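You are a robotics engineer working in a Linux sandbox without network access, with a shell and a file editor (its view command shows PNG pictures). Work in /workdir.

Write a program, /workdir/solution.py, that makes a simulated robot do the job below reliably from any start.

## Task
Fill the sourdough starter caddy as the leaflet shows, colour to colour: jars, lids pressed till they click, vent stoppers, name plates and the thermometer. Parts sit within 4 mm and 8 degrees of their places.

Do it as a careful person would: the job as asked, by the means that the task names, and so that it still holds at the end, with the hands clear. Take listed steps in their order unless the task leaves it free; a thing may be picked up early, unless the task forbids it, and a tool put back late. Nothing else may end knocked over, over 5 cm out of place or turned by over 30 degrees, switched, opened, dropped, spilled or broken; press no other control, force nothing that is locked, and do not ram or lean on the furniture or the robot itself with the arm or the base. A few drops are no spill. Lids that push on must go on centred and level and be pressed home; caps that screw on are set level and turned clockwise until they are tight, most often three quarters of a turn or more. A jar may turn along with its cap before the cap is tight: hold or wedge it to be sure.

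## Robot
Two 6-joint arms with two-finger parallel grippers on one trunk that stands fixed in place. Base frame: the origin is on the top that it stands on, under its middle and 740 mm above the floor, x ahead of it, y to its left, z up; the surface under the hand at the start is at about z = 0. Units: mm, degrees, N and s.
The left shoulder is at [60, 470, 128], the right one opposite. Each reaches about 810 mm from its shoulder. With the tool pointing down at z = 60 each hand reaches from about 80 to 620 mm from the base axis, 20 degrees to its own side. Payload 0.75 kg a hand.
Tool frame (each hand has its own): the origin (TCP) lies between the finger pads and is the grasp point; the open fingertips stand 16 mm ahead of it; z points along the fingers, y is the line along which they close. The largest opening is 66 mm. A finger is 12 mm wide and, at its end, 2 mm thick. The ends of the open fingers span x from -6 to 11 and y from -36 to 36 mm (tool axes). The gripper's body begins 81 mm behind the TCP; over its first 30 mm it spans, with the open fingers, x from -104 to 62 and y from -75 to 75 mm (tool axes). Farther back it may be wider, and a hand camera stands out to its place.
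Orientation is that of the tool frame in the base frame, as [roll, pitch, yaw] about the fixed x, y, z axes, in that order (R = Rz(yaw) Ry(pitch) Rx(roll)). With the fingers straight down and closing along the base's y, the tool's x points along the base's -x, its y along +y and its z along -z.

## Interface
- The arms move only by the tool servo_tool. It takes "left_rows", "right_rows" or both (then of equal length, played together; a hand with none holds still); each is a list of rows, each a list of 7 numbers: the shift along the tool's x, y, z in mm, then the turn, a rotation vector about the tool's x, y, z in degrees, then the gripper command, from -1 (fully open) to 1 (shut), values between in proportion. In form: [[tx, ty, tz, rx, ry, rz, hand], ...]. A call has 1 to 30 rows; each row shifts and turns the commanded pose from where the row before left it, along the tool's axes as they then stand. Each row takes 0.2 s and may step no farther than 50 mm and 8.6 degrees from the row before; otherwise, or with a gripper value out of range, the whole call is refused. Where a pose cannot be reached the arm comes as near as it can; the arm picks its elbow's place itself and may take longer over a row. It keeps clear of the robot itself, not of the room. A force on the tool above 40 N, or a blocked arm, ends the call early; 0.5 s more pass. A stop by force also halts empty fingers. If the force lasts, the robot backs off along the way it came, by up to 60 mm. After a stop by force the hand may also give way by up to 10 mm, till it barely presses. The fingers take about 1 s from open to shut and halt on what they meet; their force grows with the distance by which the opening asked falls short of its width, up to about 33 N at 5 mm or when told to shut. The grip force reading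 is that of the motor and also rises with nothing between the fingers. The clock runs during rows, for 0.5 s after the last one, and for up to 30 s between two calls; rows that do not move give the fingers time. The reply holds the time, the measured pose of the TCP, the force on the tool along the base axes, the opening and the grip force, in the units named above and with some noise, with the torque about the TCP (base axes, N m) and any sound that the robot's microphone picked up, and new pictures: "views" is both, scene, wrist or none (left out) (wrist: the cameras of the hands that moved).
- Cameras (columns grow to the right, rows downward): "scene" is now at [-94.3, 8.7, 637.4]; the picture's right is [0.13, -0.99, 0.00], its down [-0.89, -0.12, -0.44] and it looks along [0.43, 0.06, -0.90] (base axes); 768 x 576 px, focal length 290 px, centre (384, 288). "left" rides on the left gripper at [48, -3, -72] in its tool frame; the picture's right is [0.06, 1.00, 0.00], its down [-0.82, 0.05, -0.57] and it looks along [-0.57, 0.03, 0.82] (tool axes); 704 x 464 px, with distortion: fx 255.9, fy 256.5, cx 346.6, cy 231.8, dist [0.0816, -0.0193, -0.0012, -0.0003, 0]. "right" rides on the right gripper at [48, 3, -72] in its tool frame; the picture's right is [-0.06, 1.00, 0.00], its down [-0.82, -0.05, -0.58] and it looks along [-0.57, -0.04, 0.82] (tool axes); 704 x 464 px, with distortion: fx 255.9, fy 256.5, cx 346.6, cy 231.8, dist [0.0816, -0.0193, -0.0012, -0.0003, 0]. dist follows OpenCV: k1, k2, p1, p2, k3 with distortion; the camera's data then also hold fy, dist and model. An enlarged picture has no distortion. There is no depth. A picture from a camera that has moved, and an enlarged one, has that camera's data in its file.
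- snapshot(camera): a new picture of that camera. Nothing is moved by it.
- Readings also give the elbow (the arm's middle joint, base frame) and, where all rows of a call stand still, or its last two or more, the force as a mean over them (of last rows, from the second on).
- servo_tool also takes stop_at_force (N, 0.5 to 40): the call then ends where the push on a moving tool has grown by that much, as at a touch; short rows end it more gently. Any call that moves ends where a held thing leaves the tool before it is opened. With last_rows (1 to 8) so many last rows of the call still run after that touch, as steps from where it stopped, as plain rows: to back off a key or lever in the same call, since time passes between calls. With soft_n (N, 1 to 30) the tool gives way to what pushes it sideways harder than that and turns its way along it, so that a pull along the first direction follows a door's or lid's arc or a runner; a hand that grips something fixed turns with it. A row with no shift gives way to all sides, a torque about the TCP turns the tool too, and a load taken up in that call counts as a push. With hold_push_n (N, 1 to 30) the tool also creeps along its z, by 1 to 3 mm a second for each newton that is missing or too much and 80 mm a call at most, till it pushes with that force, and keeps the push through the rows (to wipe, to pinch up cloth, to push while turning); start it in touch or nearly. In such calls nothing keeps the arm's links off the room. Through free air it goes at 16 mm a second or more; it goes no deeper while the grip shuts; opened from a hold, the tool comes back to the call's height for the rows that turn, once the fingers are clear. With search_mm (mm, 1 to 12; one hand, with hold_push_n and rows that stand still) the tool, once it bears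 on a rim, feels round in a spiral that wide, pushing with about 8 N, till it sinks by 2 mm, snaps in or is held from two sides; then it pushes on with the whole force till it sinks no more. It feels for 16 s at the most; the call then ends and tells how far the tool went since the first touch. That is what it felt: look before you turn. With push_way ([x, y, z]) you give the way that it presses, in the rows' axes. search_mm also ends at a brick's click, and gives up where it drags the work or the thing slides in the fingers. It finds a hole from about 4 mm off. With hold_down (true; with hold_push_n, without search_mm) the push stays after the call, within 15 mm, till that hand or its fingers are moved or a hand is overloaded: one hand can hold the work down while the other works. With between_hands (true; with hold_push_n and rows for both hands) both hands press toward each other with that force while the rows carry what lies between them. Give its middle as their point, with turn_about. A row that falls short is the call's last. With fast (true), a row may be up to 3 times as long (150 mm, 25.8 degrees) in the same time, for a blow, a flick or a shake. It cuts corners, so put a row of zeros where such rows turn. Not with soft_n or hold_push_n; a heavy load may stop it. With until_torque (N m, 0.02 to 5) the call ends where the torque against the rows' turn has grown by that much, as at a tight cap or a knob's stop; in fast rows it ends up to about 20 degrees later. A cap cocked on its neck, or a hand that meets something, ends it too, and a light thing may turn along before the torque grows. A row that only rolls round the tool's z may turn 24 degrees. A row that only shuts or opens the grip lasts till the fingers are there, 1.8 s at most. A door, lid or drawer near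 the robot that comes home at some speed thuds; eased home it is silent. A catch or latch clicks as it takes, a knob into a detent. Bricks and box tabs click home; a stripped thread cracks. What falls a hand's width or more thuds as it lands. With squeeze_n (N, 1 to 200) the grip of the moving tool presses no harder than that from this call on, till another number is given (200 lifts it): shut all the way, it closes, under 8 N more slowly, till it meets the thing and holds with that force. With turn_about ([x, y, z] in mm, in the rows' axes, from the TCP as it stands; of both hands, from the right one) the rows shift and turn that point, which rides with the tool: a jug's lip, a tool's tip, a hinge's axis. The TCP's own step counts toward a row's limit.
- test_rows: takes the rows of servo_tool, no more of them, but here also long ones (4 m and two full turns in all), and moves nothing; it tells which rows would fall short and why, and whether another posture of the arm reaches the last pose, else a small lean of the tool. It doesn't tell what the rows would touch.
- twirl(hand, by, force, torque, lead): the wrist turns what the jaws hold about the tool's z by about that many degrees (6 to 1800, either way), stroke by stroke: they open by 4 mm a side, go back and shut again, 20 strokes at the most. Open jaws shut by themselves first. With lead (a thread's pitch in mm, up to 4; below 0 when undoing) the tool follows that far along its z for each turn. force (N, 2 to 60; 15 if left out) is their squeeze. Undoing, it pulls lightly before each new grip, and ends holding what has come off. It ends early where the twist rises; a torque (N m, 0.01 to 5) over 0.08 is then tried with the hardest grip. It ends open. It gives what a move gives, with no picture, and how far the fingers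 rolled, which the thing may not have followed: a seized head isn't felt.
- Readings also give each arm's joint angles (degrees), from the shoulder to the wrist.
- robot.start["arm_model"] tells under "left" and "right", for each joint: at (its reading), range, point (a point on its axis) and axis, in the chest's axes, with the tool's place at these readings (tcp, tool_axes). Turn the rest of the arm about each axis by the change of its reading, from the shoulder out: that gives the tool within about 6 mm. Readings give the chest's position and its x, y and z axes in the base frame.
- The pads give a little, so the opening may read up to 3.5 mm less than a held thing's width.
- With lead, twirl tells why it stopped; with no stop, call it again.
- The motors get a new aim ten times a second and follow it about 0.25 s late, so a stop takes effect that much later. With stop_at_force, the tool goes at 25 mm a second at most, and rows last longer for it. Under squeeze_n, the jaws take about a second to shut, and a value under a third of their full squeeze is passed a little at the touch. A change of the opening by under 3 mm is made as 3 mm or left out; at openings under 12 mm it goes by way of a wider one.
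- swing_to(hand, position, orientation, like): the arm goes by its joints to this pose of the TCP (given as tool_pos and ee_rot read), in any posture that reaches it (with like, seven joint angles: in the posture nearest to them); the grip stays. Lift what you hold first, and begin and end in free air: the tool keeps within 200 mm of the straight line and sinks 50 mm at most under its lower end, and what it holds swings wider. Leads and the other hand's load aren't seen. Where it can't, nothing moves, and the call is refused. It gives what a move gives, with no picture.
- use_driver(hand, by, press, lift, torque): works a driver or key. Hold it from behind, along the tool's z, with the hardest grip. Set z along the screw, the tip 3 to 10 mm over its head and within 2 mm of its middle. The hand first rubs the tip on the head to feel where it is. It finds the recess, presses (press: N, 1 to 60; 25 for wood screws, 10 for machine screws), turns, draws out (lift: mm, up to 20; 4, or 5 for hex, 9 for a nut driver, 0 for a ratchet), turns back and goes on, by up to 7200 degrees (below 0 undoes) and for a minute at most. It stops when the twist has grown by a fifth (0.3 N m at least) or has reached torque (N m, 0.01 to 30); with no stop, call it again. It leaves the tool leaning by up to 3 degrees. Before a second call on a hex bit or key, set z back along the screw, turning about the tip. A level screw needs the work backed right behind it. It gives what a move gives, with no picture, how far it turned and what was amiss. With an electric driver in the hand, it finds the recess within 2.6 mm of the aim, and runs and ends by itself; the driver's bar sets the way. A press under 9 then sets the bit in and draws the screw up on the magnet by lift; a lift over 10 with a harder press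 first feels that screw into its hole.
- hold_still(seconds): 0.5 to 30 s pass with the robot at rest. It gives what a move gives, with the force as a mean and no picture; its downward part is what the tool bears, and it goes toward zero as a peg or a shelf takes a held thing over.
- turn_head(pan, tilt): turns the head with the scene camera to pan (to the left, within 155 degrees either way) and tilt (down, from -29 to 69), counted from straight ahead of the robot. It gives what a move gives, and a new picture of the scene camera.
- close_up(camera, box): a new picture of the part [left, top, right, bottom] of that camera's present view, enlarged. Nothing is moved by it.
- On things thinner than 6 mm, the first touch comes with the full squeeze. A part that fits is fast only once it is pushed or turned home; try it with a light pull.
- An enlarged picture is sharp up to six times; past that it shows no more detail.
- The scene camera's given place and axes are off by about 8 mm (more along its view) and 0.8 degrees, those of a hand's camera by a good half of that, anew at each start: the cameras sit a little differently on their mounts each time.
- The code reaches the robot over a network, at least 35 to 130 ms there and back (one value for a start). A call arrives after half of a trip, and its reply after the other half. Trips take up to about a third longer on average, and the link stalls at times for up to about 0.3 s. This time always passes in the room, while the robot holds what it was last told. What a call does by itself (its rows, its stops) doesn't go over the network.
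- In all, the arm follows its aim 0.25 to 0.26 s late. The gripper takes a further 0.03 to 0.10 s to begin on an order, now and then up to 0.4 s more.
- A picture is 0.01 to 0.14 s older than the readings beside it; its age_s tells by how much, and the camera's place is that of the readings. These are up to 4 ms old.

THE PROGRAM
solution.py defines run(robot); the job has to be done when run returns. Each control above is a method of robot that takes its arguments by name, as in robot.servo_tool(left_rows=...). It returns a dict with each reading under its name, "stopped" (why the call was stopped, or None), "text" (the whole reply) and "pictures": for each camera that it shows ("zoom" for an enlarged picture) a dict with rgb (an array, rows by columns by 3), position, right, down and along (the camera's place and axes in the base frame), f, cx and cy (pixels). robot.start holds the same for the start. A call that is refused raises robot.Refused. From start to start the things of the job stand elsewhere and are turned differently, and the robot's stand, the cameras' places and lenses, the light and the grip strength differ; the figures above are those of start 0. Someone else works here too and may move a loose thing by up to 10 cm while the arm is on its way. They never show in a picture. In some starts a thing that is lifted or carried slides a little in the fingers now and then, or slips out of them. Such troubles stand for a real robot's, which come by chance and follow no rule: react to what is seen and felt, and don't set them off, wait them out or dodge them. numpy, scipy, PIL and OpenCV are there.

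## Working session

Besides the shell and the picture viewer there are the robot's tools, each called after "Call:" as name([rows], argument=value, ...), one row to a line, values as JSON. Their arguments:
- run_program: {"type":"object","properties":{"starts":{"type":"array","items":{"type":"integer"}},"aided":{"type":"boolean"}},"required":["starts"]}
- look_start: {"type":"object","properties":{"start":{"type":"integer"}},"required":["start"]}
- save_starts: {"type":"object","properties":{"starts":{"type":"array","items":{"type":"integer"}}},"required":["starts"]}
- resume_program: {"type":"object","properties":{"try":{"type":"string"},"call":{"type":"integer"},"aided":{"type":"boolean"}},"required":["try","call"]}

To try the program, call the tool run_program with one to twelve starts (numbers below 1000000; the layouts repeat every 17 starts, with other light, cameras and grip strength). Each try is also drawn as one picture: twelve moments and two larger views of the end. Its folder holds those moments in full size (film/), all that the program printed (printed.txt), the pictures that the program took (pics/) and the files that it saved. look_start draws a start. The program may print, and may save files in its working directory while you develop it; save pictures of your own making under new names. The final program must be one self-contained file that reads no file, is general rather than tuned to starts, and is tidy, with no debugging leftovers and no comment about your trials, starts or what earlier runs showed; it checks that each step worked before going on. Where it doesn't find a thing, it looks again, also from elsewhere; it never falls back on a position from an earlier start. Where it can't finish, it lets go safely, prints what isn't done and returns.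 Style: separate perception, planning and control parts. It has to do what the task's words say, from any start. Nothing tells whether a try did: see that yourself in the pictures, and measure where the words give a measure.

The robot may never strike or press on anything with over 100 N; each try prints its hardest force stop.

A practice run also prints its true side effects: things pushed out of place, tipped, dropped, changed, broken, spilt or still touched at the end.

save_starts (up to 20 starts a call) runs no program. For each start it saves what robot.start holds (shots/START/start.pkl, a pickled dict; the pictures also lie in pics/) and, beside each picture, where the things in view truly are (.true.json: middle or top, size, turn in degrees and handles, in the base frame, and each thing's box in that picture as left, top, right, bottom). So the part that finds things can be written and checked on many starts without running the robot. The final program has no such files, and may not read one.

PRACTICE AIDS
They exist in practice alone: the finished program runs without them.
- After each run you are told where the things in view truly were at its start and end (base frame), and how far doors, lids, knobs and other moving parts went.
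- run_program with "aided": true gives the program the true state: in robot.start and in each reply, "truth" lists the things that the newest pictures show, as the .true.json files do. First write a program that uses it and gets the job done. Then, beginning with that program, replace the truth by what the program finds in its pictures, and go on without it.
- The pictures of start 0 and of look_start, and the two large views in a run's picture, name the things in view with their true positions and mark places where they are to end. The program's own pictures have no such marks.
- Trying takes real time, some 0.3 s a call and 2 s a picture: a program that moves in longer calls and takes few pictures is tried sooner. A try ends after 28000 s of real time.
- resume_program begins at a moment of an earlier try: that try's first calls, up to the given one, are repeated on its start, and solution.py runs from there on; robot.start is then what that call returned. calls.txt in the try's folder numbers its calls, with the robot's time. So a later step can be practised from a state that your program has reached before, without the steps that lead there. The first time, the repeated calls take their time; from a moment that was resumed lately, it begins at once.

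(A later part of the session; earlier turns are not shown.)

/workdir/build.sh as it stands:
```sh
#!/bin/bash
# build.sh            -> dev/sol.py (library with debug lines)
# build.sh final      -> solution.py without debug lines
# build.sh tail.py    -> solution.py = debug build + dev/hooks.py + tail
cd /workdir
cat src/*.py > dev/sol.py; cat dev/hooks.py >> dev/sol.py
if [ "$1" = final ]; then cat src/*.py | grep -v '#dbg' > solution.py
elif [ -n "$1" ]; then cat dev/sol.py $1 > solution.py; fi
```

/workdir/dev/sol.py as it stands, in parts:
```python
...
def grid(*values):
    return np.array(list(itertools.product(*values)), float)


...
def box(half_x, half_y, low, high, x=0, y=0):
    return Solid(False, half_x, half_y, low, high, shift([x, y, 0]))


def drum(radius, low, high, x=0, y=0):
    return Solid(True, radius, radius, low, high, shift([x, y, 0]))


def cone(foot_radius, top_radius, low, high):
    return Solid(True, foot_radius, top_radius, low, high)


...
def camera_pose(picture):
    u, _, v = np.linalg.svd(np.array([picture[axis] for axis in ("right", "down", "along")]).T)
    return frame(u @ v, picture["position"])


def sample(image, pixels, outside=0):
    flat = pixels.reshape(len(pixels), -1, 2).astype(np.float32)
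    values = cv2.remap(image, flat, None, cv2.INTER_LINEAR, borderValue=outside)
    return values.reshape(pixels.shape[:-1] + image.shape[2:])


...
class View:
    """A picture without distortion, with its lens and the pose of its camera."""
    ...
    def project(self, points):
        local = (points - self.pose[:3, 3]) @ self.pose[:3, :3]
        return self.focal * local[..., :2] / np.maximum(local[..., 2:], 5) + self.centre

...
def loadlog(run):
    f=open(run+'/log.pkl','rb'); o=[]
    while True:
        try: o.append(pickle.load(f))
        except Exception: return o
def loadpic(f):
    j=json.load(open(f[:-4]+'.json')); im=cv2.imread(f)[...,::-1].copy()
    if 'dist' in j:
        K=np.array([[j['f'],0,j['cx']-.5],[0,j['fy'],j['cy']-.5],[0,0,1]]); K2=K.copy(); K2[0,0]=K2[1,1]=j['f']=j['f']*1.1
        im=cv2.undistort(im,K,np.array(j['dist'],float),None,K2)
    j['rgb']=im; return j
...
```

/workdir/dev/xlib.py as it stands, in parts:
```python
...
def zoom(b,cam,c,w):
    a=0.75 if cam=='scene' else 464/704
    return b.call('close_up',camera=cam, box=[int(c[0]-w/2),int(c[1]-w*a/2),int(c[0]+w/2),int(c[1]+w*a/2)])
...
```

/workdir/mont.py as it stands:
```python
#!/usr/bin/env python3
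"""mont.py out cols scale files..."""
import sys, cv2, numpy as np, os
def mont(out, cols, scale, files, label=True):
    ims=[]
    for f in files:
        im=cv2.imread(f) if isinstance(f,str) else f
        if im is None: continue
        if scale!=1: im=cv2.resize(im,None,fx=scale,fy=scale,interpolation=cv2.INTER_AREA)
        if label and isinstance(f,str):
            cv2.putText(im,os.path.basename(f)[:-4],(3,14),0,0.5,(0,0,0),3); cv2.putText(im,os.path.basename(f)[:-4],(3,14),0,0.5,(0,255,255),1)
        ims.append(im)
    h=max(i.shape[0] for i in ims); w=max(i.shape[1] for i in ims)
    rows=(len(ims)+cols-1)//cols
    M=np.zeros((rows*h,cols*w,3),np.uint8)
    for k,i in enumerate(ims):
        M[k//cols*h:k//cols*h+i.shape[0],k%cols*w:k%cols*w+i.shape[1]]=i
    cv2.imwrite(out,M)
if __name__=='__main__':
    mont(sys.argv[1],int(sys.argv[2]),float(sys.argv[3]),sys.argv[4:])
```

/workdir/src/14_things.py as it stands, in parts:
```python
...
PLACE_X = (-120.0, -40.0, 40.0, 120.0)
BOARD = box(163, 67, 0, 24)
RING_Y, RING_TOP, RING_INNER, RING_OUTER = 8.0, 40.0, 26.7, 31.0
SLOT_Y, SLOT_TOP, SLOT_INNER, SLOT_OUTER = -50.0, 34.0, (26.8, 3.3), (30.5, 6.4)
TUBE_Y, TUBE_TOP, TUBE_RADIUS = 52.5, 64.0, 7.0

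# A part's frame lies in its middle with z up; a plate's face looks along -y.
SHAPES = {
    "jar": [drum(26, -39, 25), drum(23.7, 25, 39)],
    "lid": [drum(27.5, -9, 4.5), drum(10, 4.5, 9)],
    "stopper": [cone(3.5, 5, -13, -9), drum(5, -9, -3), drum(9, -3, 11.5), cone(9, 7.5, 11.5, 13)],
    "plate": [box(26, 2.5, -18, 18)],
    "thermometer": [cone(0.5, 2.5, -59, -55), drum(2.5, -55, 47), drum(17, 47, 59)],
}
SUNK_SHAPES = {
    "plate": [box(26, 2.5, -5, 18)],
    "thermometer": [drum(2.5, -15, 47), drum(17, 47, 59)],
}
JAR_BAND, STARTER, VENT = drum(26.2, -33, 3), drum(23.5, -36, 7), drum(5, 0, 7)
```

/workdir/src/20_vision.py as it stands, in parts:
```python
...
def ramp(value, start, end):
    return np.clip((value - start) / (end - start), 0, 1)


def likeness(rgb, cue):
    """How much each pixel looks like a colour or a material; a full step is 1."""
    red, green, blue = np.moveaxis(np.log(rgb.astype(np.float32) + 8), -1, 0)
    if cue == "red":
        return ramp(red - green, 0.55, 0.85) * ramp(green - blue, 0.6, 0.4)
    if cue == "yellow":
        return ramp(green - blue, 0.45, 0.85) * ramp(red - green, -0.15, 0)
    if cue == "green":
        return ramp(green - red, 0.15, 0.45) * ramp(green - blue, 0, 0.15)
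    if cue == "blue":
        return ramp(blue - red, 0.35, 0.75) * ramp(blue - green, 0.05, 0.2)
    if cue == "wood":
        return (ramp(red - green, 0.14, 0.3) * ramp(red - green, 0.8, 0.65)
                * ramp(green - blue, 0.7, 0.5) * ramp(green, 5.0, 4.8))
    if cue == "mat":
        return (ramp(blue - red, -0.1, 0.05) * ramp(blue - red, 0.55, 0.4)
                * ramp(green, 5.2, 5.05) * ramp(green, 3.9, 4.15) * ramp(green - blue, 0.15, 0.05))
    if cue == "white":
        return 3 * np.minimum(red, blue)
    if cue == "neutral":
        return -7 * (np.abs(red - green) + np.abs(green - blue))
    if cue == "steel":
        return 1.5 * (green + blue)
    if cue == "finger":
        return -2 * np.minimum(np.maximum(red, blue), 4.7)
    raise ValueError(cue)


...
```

```bash
cd /workdir && ls runs; ls runs/007_start34 runs/007_start34/pics; ls shots/0 shots/0/pics; python3 -c "
import json
t=json.load(open('shots/0/pics/000_scene.true.json'))
print(type(t)); 
for x in (t if isinstance(t,list) else t['things']): print(x)
"
```

```text
002_start11
003_start11
004_start8
005_start15
005_start25
005_start42
005_start8
006_start12
007_start34
007_start35
007_start36
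007_start37
007_start38
007_start39
007_start40
007_start41
007_start43
007_start44
007_start45
007_start46
008_start47
008_start48
008_start49
008_start50
008_start59
009_start15
010_start15
011_start15
012_start15
013_start1
013_start15
013_start2
014_start15
015_start15
runs/007_start34:
calls.txt
film
film.png
log.pkl
log.txt
pics
printed.txt
solution.py

runs/007_start34/pics:
000_left.json
000_left.png
000_right.json
000_right.png
000_scene.json
000_scene.png
003_scene.json
003_scene.png
004_zoom.json
004_zoom.png
005_zoom.json
005_zoom.png
006_zoom.json
006_zoom.png
007_zoom.json
007_zoom.png
008_zoom.json
008_zoom.png
009_zoom.json
009_zoom.png
011_left.json
011_left.png
012_zoom.json
012_zoom.png
013_left.json
013_left.png
015_zoom.json
015_zoom.png
016_left.json
016_left.png
020_right.json
020_right.png
021_zoom.json
021_zoom.png
022_right.json
022_right.png
023_zoom.json
023_zoom.png
024_right.json
024_right.png
shots/0:
pics
start.pkl

shots/0/pics:
000_left.json
000_left.png
000_left.true.json
000_right.json
000_right.png
000_right.true.json
000_scene.json
000_scene.png
000_scene.true.json
<class 'dict'>
{'name': 'starter caddy', 'centre': [263.0, 107.0, 32.0], 'size': [326.0, 134.0, 64.0], 'yaw': 171.0, 'tilt': 0, 'foot_top_z': [0.0, 64.0], 'box': [309, 200, 400, 325]}
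{'name': 'rye starter jar', 'centre': [600.0, 504.0, 26.0], 'size': [52.0, 52.0, 78.0], 'yaw': 94.0, 'tilt': 90, 'foot_top_z': [-11.0, 62.0], 'box': [232, 131, 256, 163]}
{'name': 'vent stopper', 'centre': [294.0, -71.0, 23.0], 'size': [18.0, 18.0, 26.0], 'yaw': -34.0, 'tilt': 0, 'foot_top_z': [10.0, 36.0], 'box': [427, 245, 435, 254]}
{'name': 'rye name plate', 'centre': [268.0, 423.0, 28.0], 'size': [52.0, 5.0, 36.0], 'yaw': -87.0, 'tilt': 0, 'foot_top_z': [10.0, 46.0], 'box': [220, 235, 246, 244]}
{'name': 'wheat starter jar', 'centre': [391.0, 358.0, 49.0], 'size': [52.0, 52.0, 78.0], 'yaw': 179.0, 'tilt': 0, 'foot_top_z': [10.0, 88.0], 'box': [254, 181, 284, 216]}
{'name': 'vent stopper', 'centre': [510.0, -187.0, 23.0], 'size': [18.0, 18.0, 26.0], 'yaw': 43.0, 'tilt': 0, 'foot_top_z': [10.0, 36.0], 'box': [473, 182, 481, 192]}
{'name': 'wheat name plate', 'centre': [317.0, 526.0, 28.0], 'size': [52.0, 5.0, 36.0], 'yaw': -87.0, 'tilt': 0, 'foot_top_z': [10.0, 46.0], 'box': [188, 216, 214, 225]}
{'name': 'spelt starter jar', 'centre': [59.0, 311.0, 39.0], 'size': [52.0, 52.0, 78.0], 'yaw': 176.0, 'tilt': 0, 'foot_top_z': [0.0, 78.0], 'box': [231, 306, 268, 339]}
{'name': 'vent stopper', 'centre': [456.0, -206.0, 23.0], 'size': [18.0, 18.0, 26.0], 'yaw': -24.0, 'tilt': 0, 'foot_top_z': [10.0, 36.0], 'box': [481, 198, 489, 208]}
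{'name': 'spelt name plate', 'centre': [262.0, 523.0, 28.0], 'size': [52.0, 5.0, 36.0], 'yaw': -87.0, 'tilt': 0, 'foot_top_z': [10.0, 46.0], 'box': [180, 234, 207, 242]}
{'name': 'barley starter jar', 'centre': [342.0, 283.0, 39.0], 'size': [52.0, 52.0, 78.0], 'yaw': -76.0, 'tilt': 0, 'foot_top_z': [0.0, 78.0], 'box': [280, 201, 308, 235]}
{'name': 'vent stopper', 'centre': [319.0, -251.0, 23.0], 'size': [18.0, 18.0, 26.0], 'yaw': -108.0, 'tilt': 0, 'foot_top_z': [10.0, 36.0], 'box': [500, 243, 510, 252]}
{'name': 'barley name plate', 'centre': [323.0, 427.0, 28.0], 'size': [52.0, 5.0, 36.0], 'yaw': -87.0, 'tilt': 0, 'foot_top_z': [10.0, 46.0], 'box': [226, 217, 251, 226]}
{'name': 'dial thermometer', 'centre': [476.0, -26.0, 10.0], 'size': [34.0, 34.0, 118.0], 'yaw': 94.0, 'tilt': 82, 'foot_top_z': [-15.0, 35.0], 'box': [411, 174, 423, 215]}
{'name': 'red jar lid', 'centre': [388.0, -387.0, 9.0], 'size': [55.0, 55.0, 18.0], 'yaw': 0.0, 'tilt': 0, 'foot_top_z': [0.0, 18.0], 'box': [542, 224, 566, 244]}
{'name': 'yellow jar lid', 'centre': [103.0, -68.0, 9.0], 'size': [55.0, 55.0, 18.0], 'yaw': 124.0, 'tilt': 0, 'foot_top_z': [0.0, 18.0], 'box': [413, 314, 438, 339]}
```

View /workdir/start0/pics/000_scene.png

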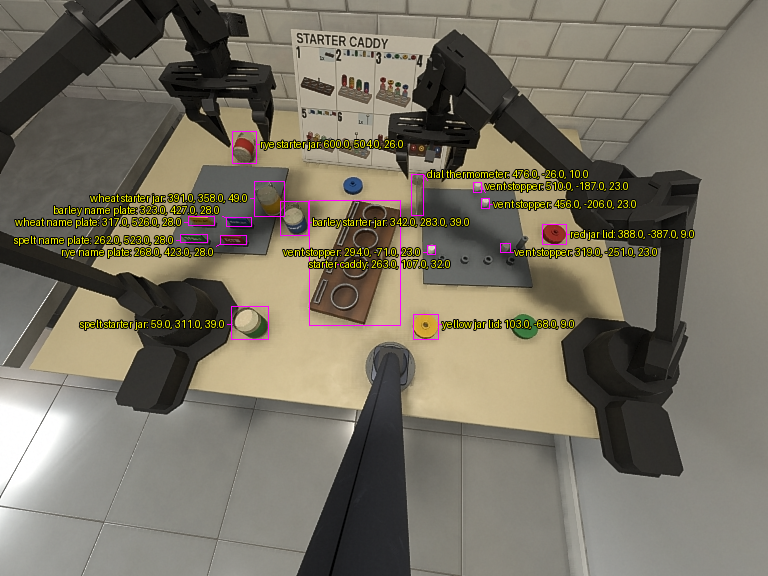

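```bash
cd /workdir && python3 - <<'E'
import cv2,glob,re,sys
sys.path.insert(0,'.')
from mont import mont
rs=sorted(glob.glob('runs/00[78]_*'),key=lambda r:int(r.split('start')[1])%17)
ims=[]
for r in rs:
    im=cv2.imread(r+'/pics/003_scene.png')[30:450,20:748].copy(); cv2.putText(im,str(int(r.split('start')[1])%17),(5,25),0,0.8,(0,255,255),2); ims.append(im)
mont('v/a.png',2,1,ims[:6]); mont('v/b.png',2,1,ims[6:12]); mont('v/c.png',2,1,ims[12:])
E
cat runs/007_start34/calls.txt | cut -c1-200 | head -30; cat runs/007_start34/pics/004_zoom.json
```

```text
1 1.8 s servo_tool
2 4.5 s servo_tool
3 5.7 s turn_head
4 5.8 s close_up
5 6.0 s close_up
6 6.2 s close_up
7 6.3 s close_up
8 6.4 s close_up
9 6.6 s close_up
10 8.7 s servo_tool
11 9.5 s servo_tool
12 9.7 s close_up
13 11.0 s servo_tool
14 11.2 s close_up
15 12.4 s servo_tool
16 14.5 s servo_tool
17 16.6 s servo_tool
18 17.4 s servo_tool
19 17.6 s close_up
20 18.8 s servo_tool
21 19.0 s close_up
22 20.3 s servo_tool
23 22.3 s servo_tool
{"position": [-88.0, -0.1, 642.6], "right": [-0.0013, -1.0, 0.0], "down": [-0.8655, 0.0011, -0.5009], "along": [0.5009, -0.0006, -0.8655], "f": 1083.9, "cx": 1152.0, "cy": 471.0, "age_s": 0.106}
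```

View /workdir/v/a.png

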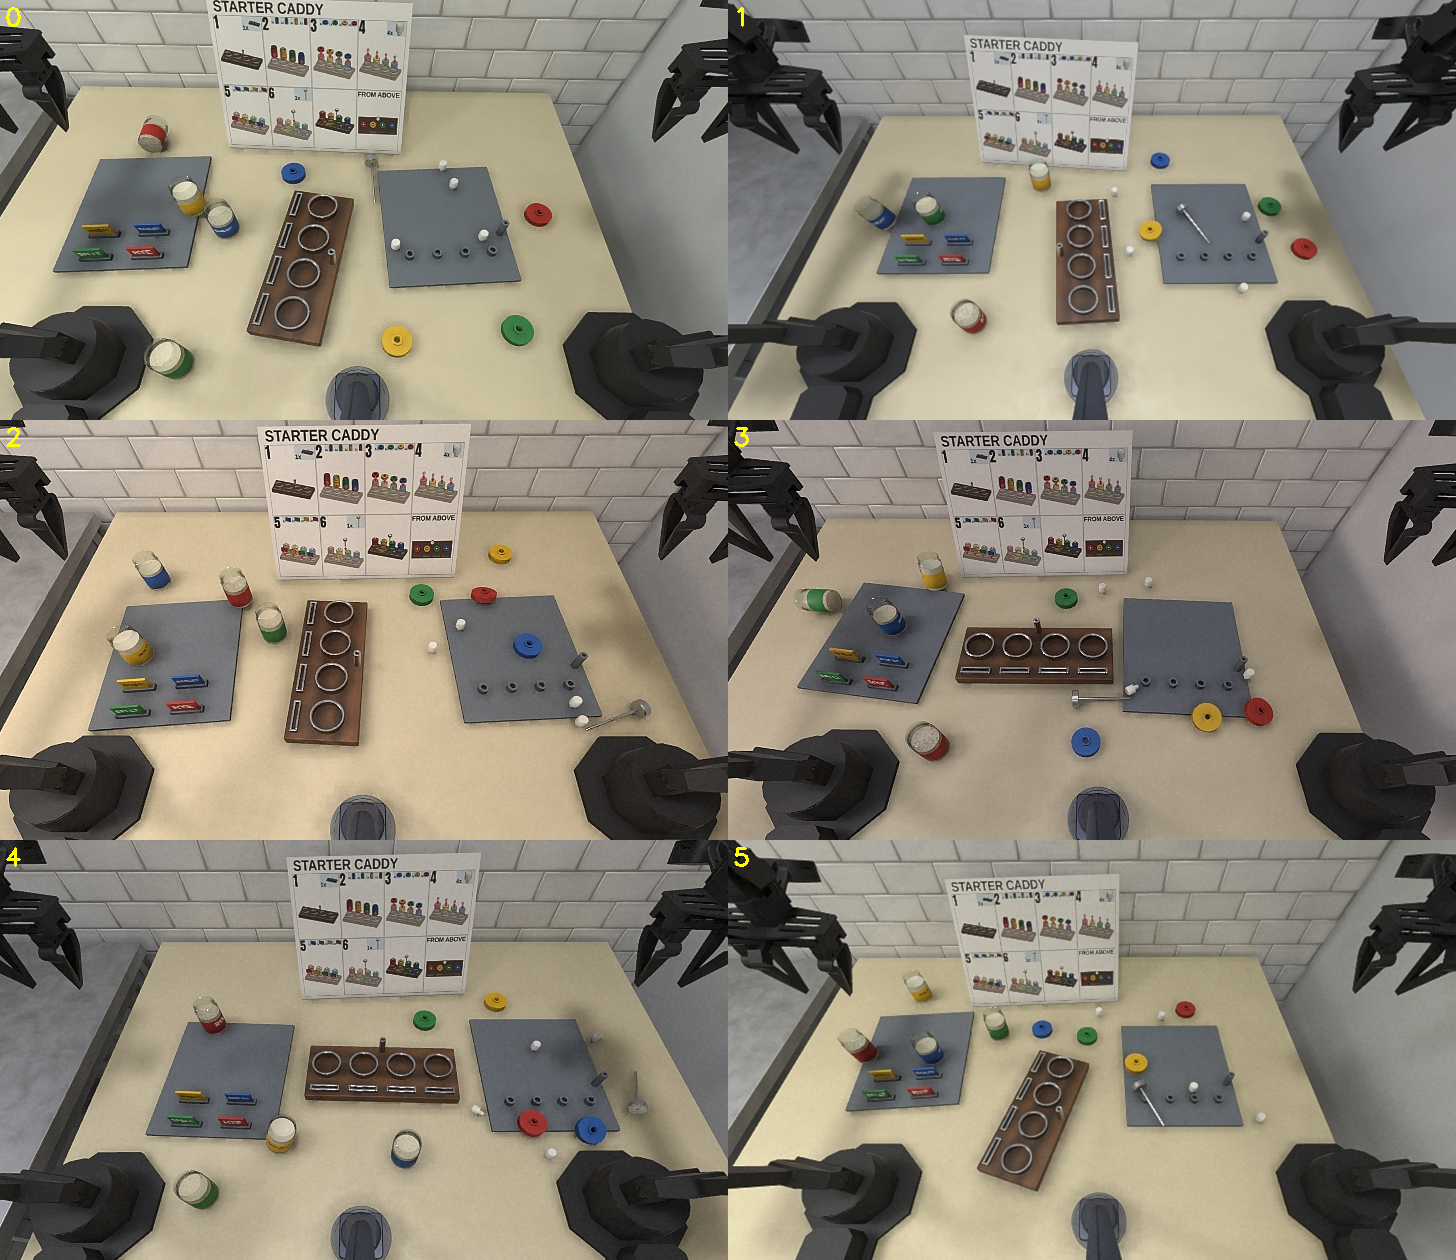

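View /workdir/v/b.png

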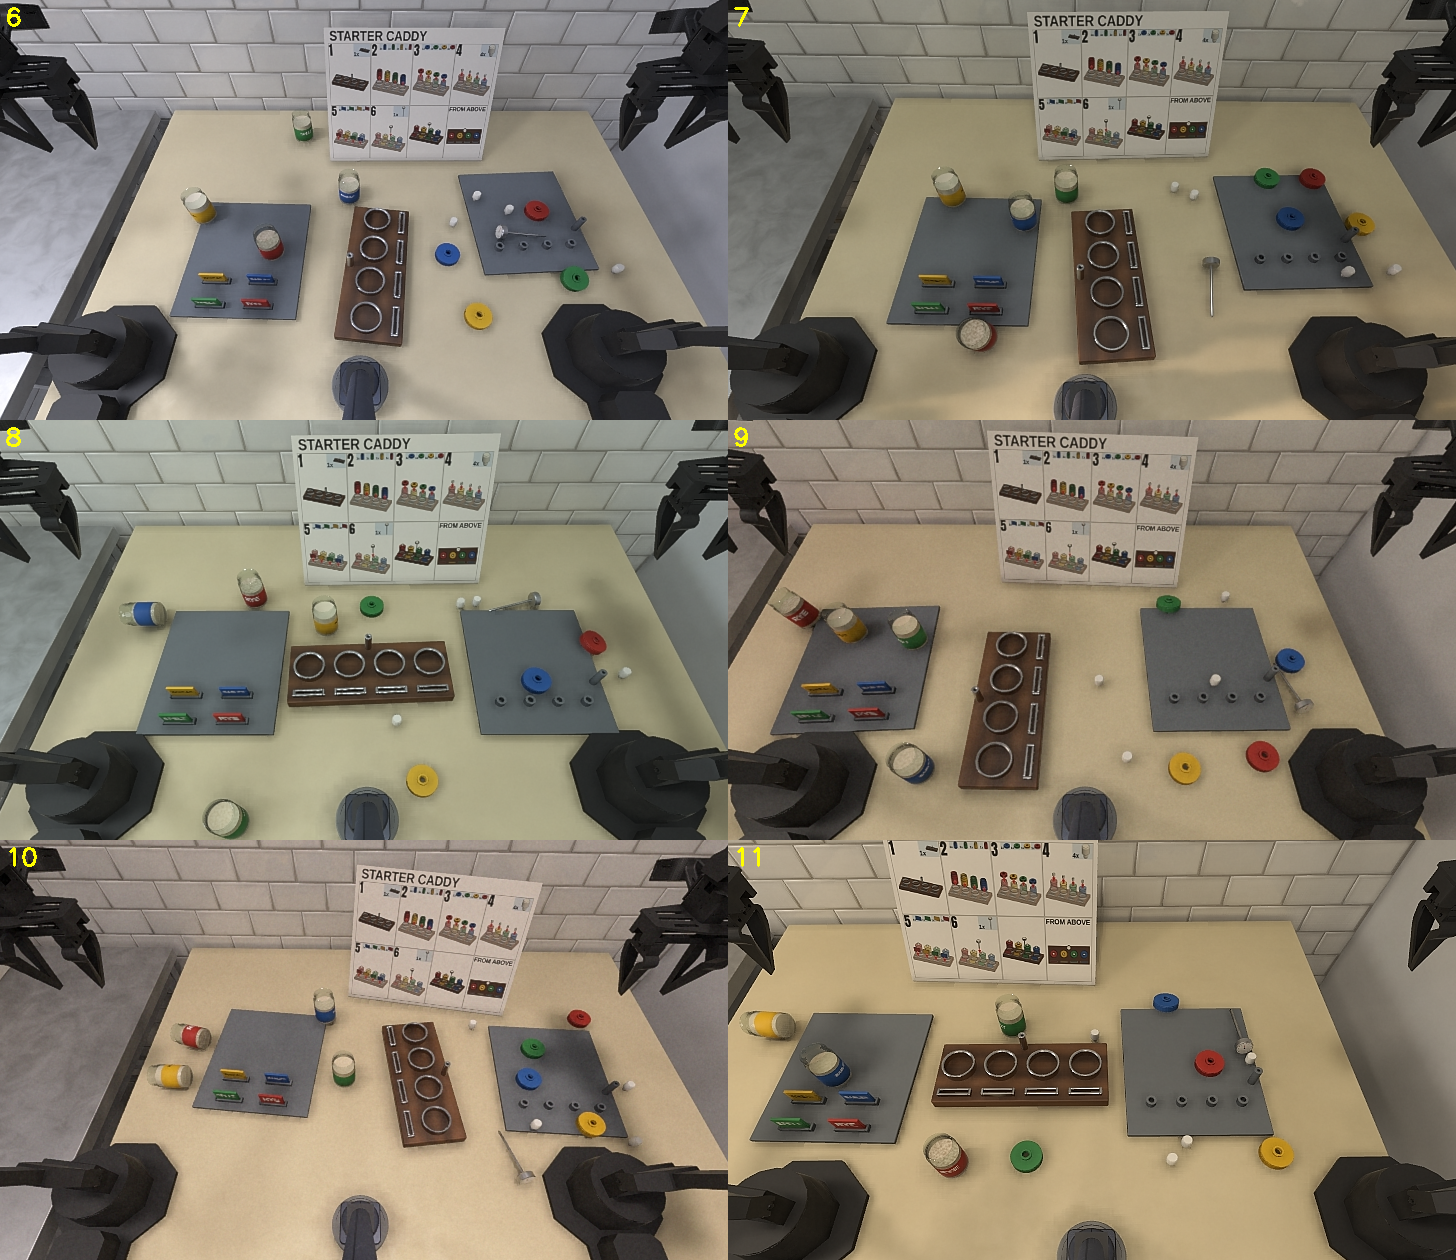

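View /workdir/v/c.png

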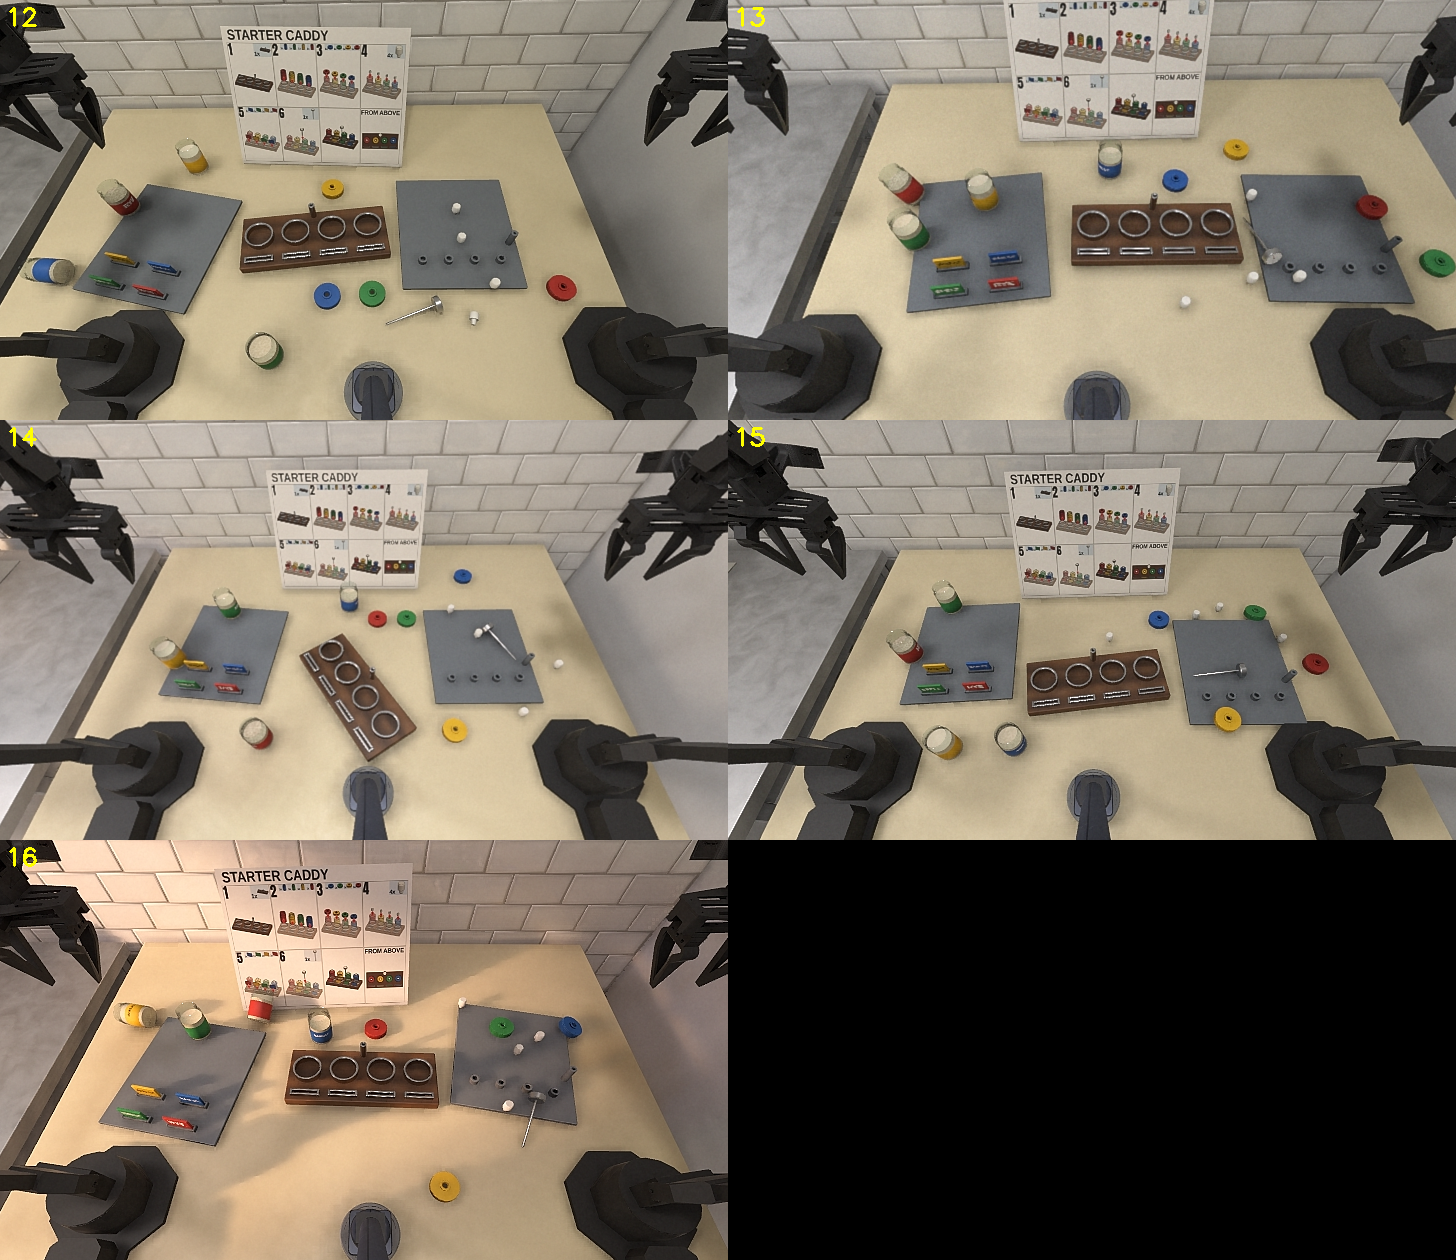

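```bash
cd /workdir && python3 - <<'E'
import json,glob,pickle
for r in ['runs/007_start34','runs/008_start48']:
    for f in sorted(glob.glob(r+'/pics/00[3-9]*.json')+glob.glob(r+'/pics/01[0-2]*zoom.json')):
        j=json.load(open(f)); print(f[-14:],j['f'],j['cx'],j['cy'],j['position'])
import sys; sys.path.insert(0,'dev')
from sol import *
L=loadlog('runs/007_start34')
for n,k,q in L[3:10]: print(n,k, 'truth' in q, q['pictures'].keys())
print(L[4][2])
E
cat runs/007_start34/printed.txt | head -20; ls runs/007_start34/film
```

```text
003_scene.json 361.3 384.0 288.0 [-88.0, -0.1, 642.6]
/004_zoom.json 1083.9 1152.0 471.0 [-88.0, -0.1, 642.6]
/005_zoom.json 1083.9 384.0 471.0 [-88.0, -0.1, 642.6]
/006_zoom.json 1083.9 -384.0 471.0 [-88.0, -0.1, 642.6]
/007_zoom.json 1083.9 1152.0 -105.0 [-88.0, -0.1, 642.6]
/008_zoom.json 1083.9 384.0 -105.0 [-88.0, -0.1, 642.6]
/009_zoom.json 1083.9 -384.0 -105.0 [-88.0, -0.1, 642.6]
/012_zoom.json 698.3 353.3 276.0 [248.6, 200.5, 271.9]
003_scene.json 286.5 384.0 288.0 [-88.1, 0.1, 642.5]
/004_zoom.json 859.6 1152.0 375.0 [-88.1, 0.1, 642.5]
/005_zoom.json 859.6 384.0 375.0 [-88.1, 0.1, 642.5]
/006_zoom.json 859.6 -384.0 375.0 [-88.1, 0.1, 642.5]
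/007_zoom.json 859.6 1152.0 -201.0 [-88.1, 0.1, 642.5]
/008_zoom.json 859.6 384.0 -201.0 [-88.1, 0.1, 642.5]
/009_zoom.json 859.6 -384.0 -201.0 [-88.1, 0.1, 642.5]
/012_zoom.json 698.3 353.3 276.0 [250.8, 199.5, 274.7]
00_0s.png
01_0s.png
02_6s.png
03_6s.png
04_11s.png
05_11s.png
06_17s.png
07_17s.png
08_22s.png
09_22s.png
10_22s.png
11_22s.pngTraceback (most recent call last):
  File "<stdin>", line 9, in <module>
IndexError: list index out of range
```

```bash
cd /workdir && cat > dev/data.py <<'E'
import sol
from sol import *
sys.path.insert(0,'/workdir'); from mont import mont
RUNS=sorted(glob.glob('/workdir/runs/00[78]_*'),key=lambda r:int(r.split('start')[1])%17)
def mosaic(n):
    P=[loadpic(RUNS[n]+'/pics/%03d_zoom.png'%i) for i in range(4,10)]
    rgb=np.vstack([np.hstack([p['rgb'] for p in P[k:k+3]]) for k in (0,3)]); p=P[0]
    return View(rgb,p['f'],np.array([p['cx'],p['cy']])-.5,camera_pose(p))
def truth(n):
    t=json.load(open('/workdir/shots/%d/pics/000_scene.true.json'%n)); return t['things']
def bgr(rgb): return np.ascontiguousarray(np.clip(rgb,0,255).astype(np.uint8)[...,::-1])
E
cd dev && python3 - <<'E'
from data import *
for n in range(17):
    v=mosaic(n); px=v.rgb[::8,::8].reshape(-1,3).astype(float)
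    pts=grid(range(100,600,10),range(-500,500,10),[0]); c=sample(v.rgb,v.project(pts)).astype(float); c=c[c[:,1]>np.percentile(c[:,1],45)]
    print(n,v.focal,np.median(c,0))
cv2.imwrite('../v/a.png',cv2.resize(bgr(mosaic(16).rgb),None,fx=.85,fy=.85,interpolation=cv2.INTER_AREA))
E
cd ..; python3 mont.py v/b.png 2 1 runs/003_start11/pics/001*.png runs/003_start11/pics/005*.png
```

```text
0 1083.9 [188. 179. 147.]
1 925.4 [196. 187. 160.]
2 1110.5 [202. 183. 150.]
3 1045.1 [156. 143. 122.]
4 1052.9 [181.  170.  142.5]
5 932.9 [179. 168. 137.]
6 956.7 [171. 162. 143.]
7 1086.1 [159. 148. 118.]
8 1091.6 [177. 174. 141.]
9 1087.3 [168. 150. 118.]
10 990.7 [200. 175. 142.]
11 1164.8 [182. 161. 119.]
12 1001.1 [185. 170. 135.]
13 1133.7 [203. 188. 156.]
14 859.6 [209. 190. 156.]
15 894.8 [179. 165. 135.]
16 1006.4 [192. 162. 129.]
```

View /workdir/v/a.png

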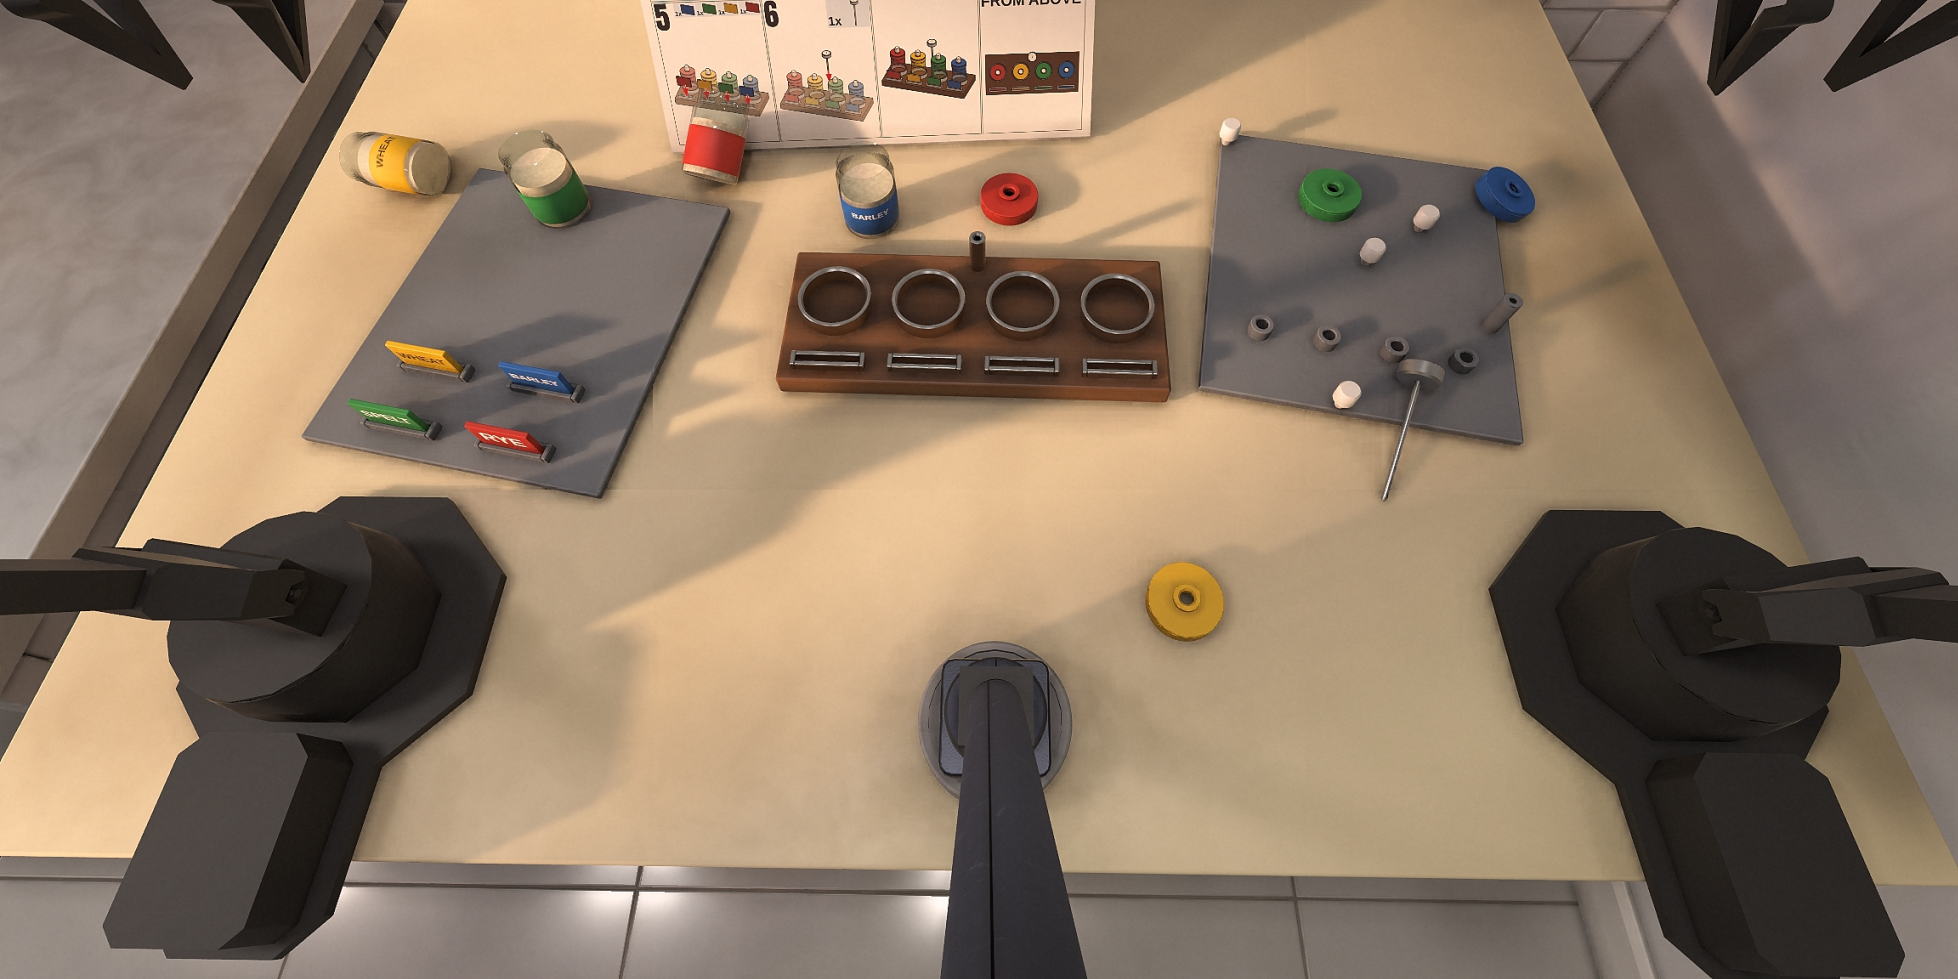

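View /workdir/v/b.png

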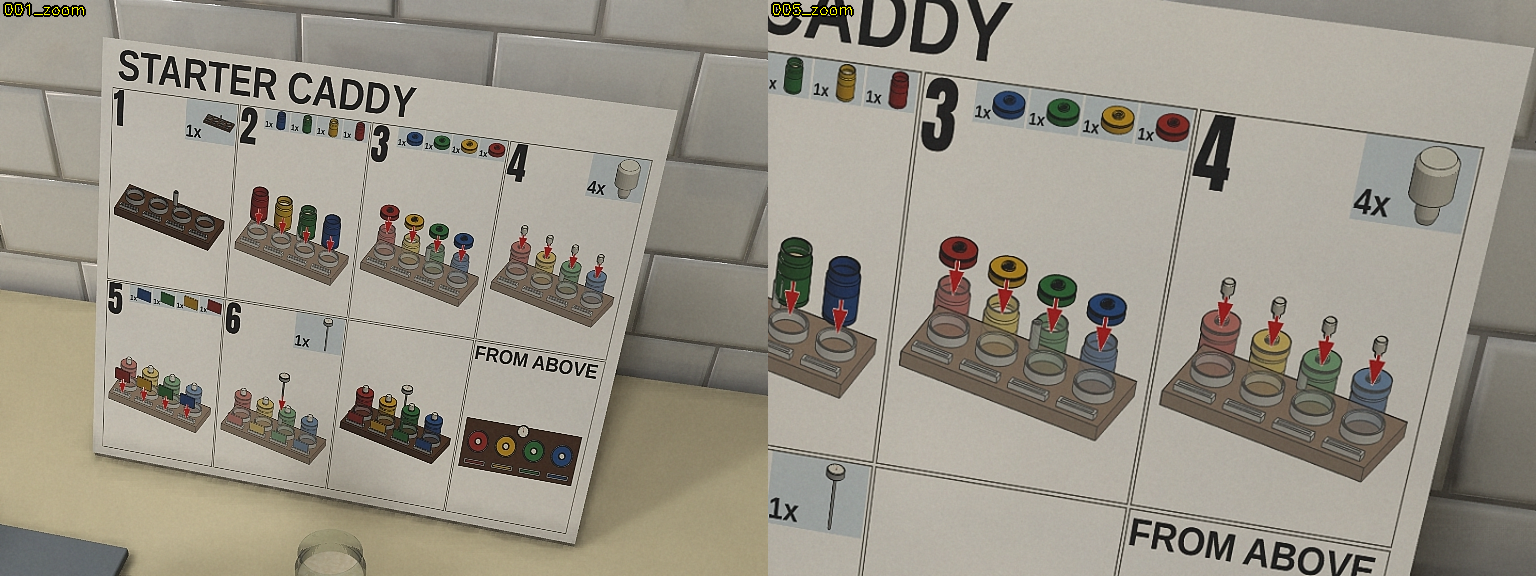

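```bash
cd /workdir && python3 - <<'E'
import re
p='src/14_things.py'; s=open(p).read()
s=s[:s.index("BOARD =")]+'''BOARD = box(163, 67, 0, 24)
RING_Y, RING_TOP, RING_INNER, RING_OUTER = 8.0, 40.5, 26.8, 31.0
SLOT_Y, SLOT_TOP, SLOT_INNER, SLOT_OUTER = -50.0, 33.5, (26.75, 3.25), (30.5, 6.5)
TUBE_Y, TUBE_TOP, TUBE_RADIUS = 54.0, 64.0, 6.0

# A part's frame lies in its middle with z up; a plate's face looks along -y.
SHAPES = {
    "jar": [drum(26, -39, 24.2), drum(23.6, 24.2, 39)],
    "lid": [drum(27.5, -9, 4.1), drum(10, 4.1, 9)],
    "stopper": [cone(3.6, 4.8, -13, -9.2), drum(4.8, -9.2, -2), drum(9, -2, 11), cone(9, 7.5, 11, 13)],
    "plate": [box(26, 2.5, -18, 18)],
    "thermometer": [cone(0.5, 2, -59, -55), drum(2, -55, 47), drum(17, 47, 58.7)],
}
SUNK_SHAPES = {
    "plate": [box(26, 2.5, -5, 18)],
    "thermometer": [drum(2, -15, 47), drum(17, 47, 58.7)],
}
JAR_BAND, STARTER, VENT = drum(26.05, -31, 5.8), drum(24.2, -36, 10.8), drum(5.05, 0, 7.3)


'''
open(p,'w').write(s)
p='src/20_vision.py'; s=open(p).read()
s=s.replace('''    if cue == "white":''','''    if cue == "table":
        return ramp(green - blue, 0.1, 0.16) * ramp(green - blue, 0.42, 0.34) * ramp(green, 4.3, 4.5)
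    if cue == "white":''')
open(p,'w').write(s)
p='dev/data.py'; s=open(p).read()
s=s.replace("""    return View(rgb,p['f'],np.array([p['cx'],p['cy']])-.5,camera_pose(p))""","""    big=cv2.resize(loadpic(RUNS[n]+'/pics/003_scene.png')['rgb'],None,fx=3,fy=3,interpolation=cv2.INTER_CUBIC); t=int(864-p['cy']); big[t:t+1152]=rgb[:1728-t]
    v=View(big,p['f'],np.array([1152,864])-.5,camera_pose(p))
    c=sample(v.rgb,v.project(grid(range(100,600,10),range(-500,500,10),[0]))).astype(float); c=c[c[:,1]>np.percentile(c[:,1],45)]
    v.rgb=cv2.transform(big,np.diag([185,170,138]/np.median(c,0)))
    return v""")
open(p,'w').write(s)
E
./build.sh; cd dev; python3 - <<'E'
from data import *
ims=[]
for n in (0,2,6,11,14,16):
    v=mosaic(n); xs=np.arange(1100,-300,-4.); ys=np.arange(1000,-1000,-4.)
    P=np.stack(np.broadcast_arrays(xs[:,None],ys,0),-1); top=sample(v.rgb,v.project(P))
    ims+=[bgr(top),bgr(255*np.stack([likeness(top,c) for c in ('wood','table','mat')],-1))]
mont('../v/a.png',4,1,ims)
ims=[]
for n in (3,8):
    v=mosaic(n); xs=np.arange(560,180,-1.); ys=np.arange(640,-600,-1.)
    P=np.stack(np.broadcast_arrays(xs[:,None],ys,10),-1); top=sample(v.rgb,v.project(P)); ims.append(bgr(top))
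mont('../v/b.png',1,1,ims)
E
```

```text
(no output)
```

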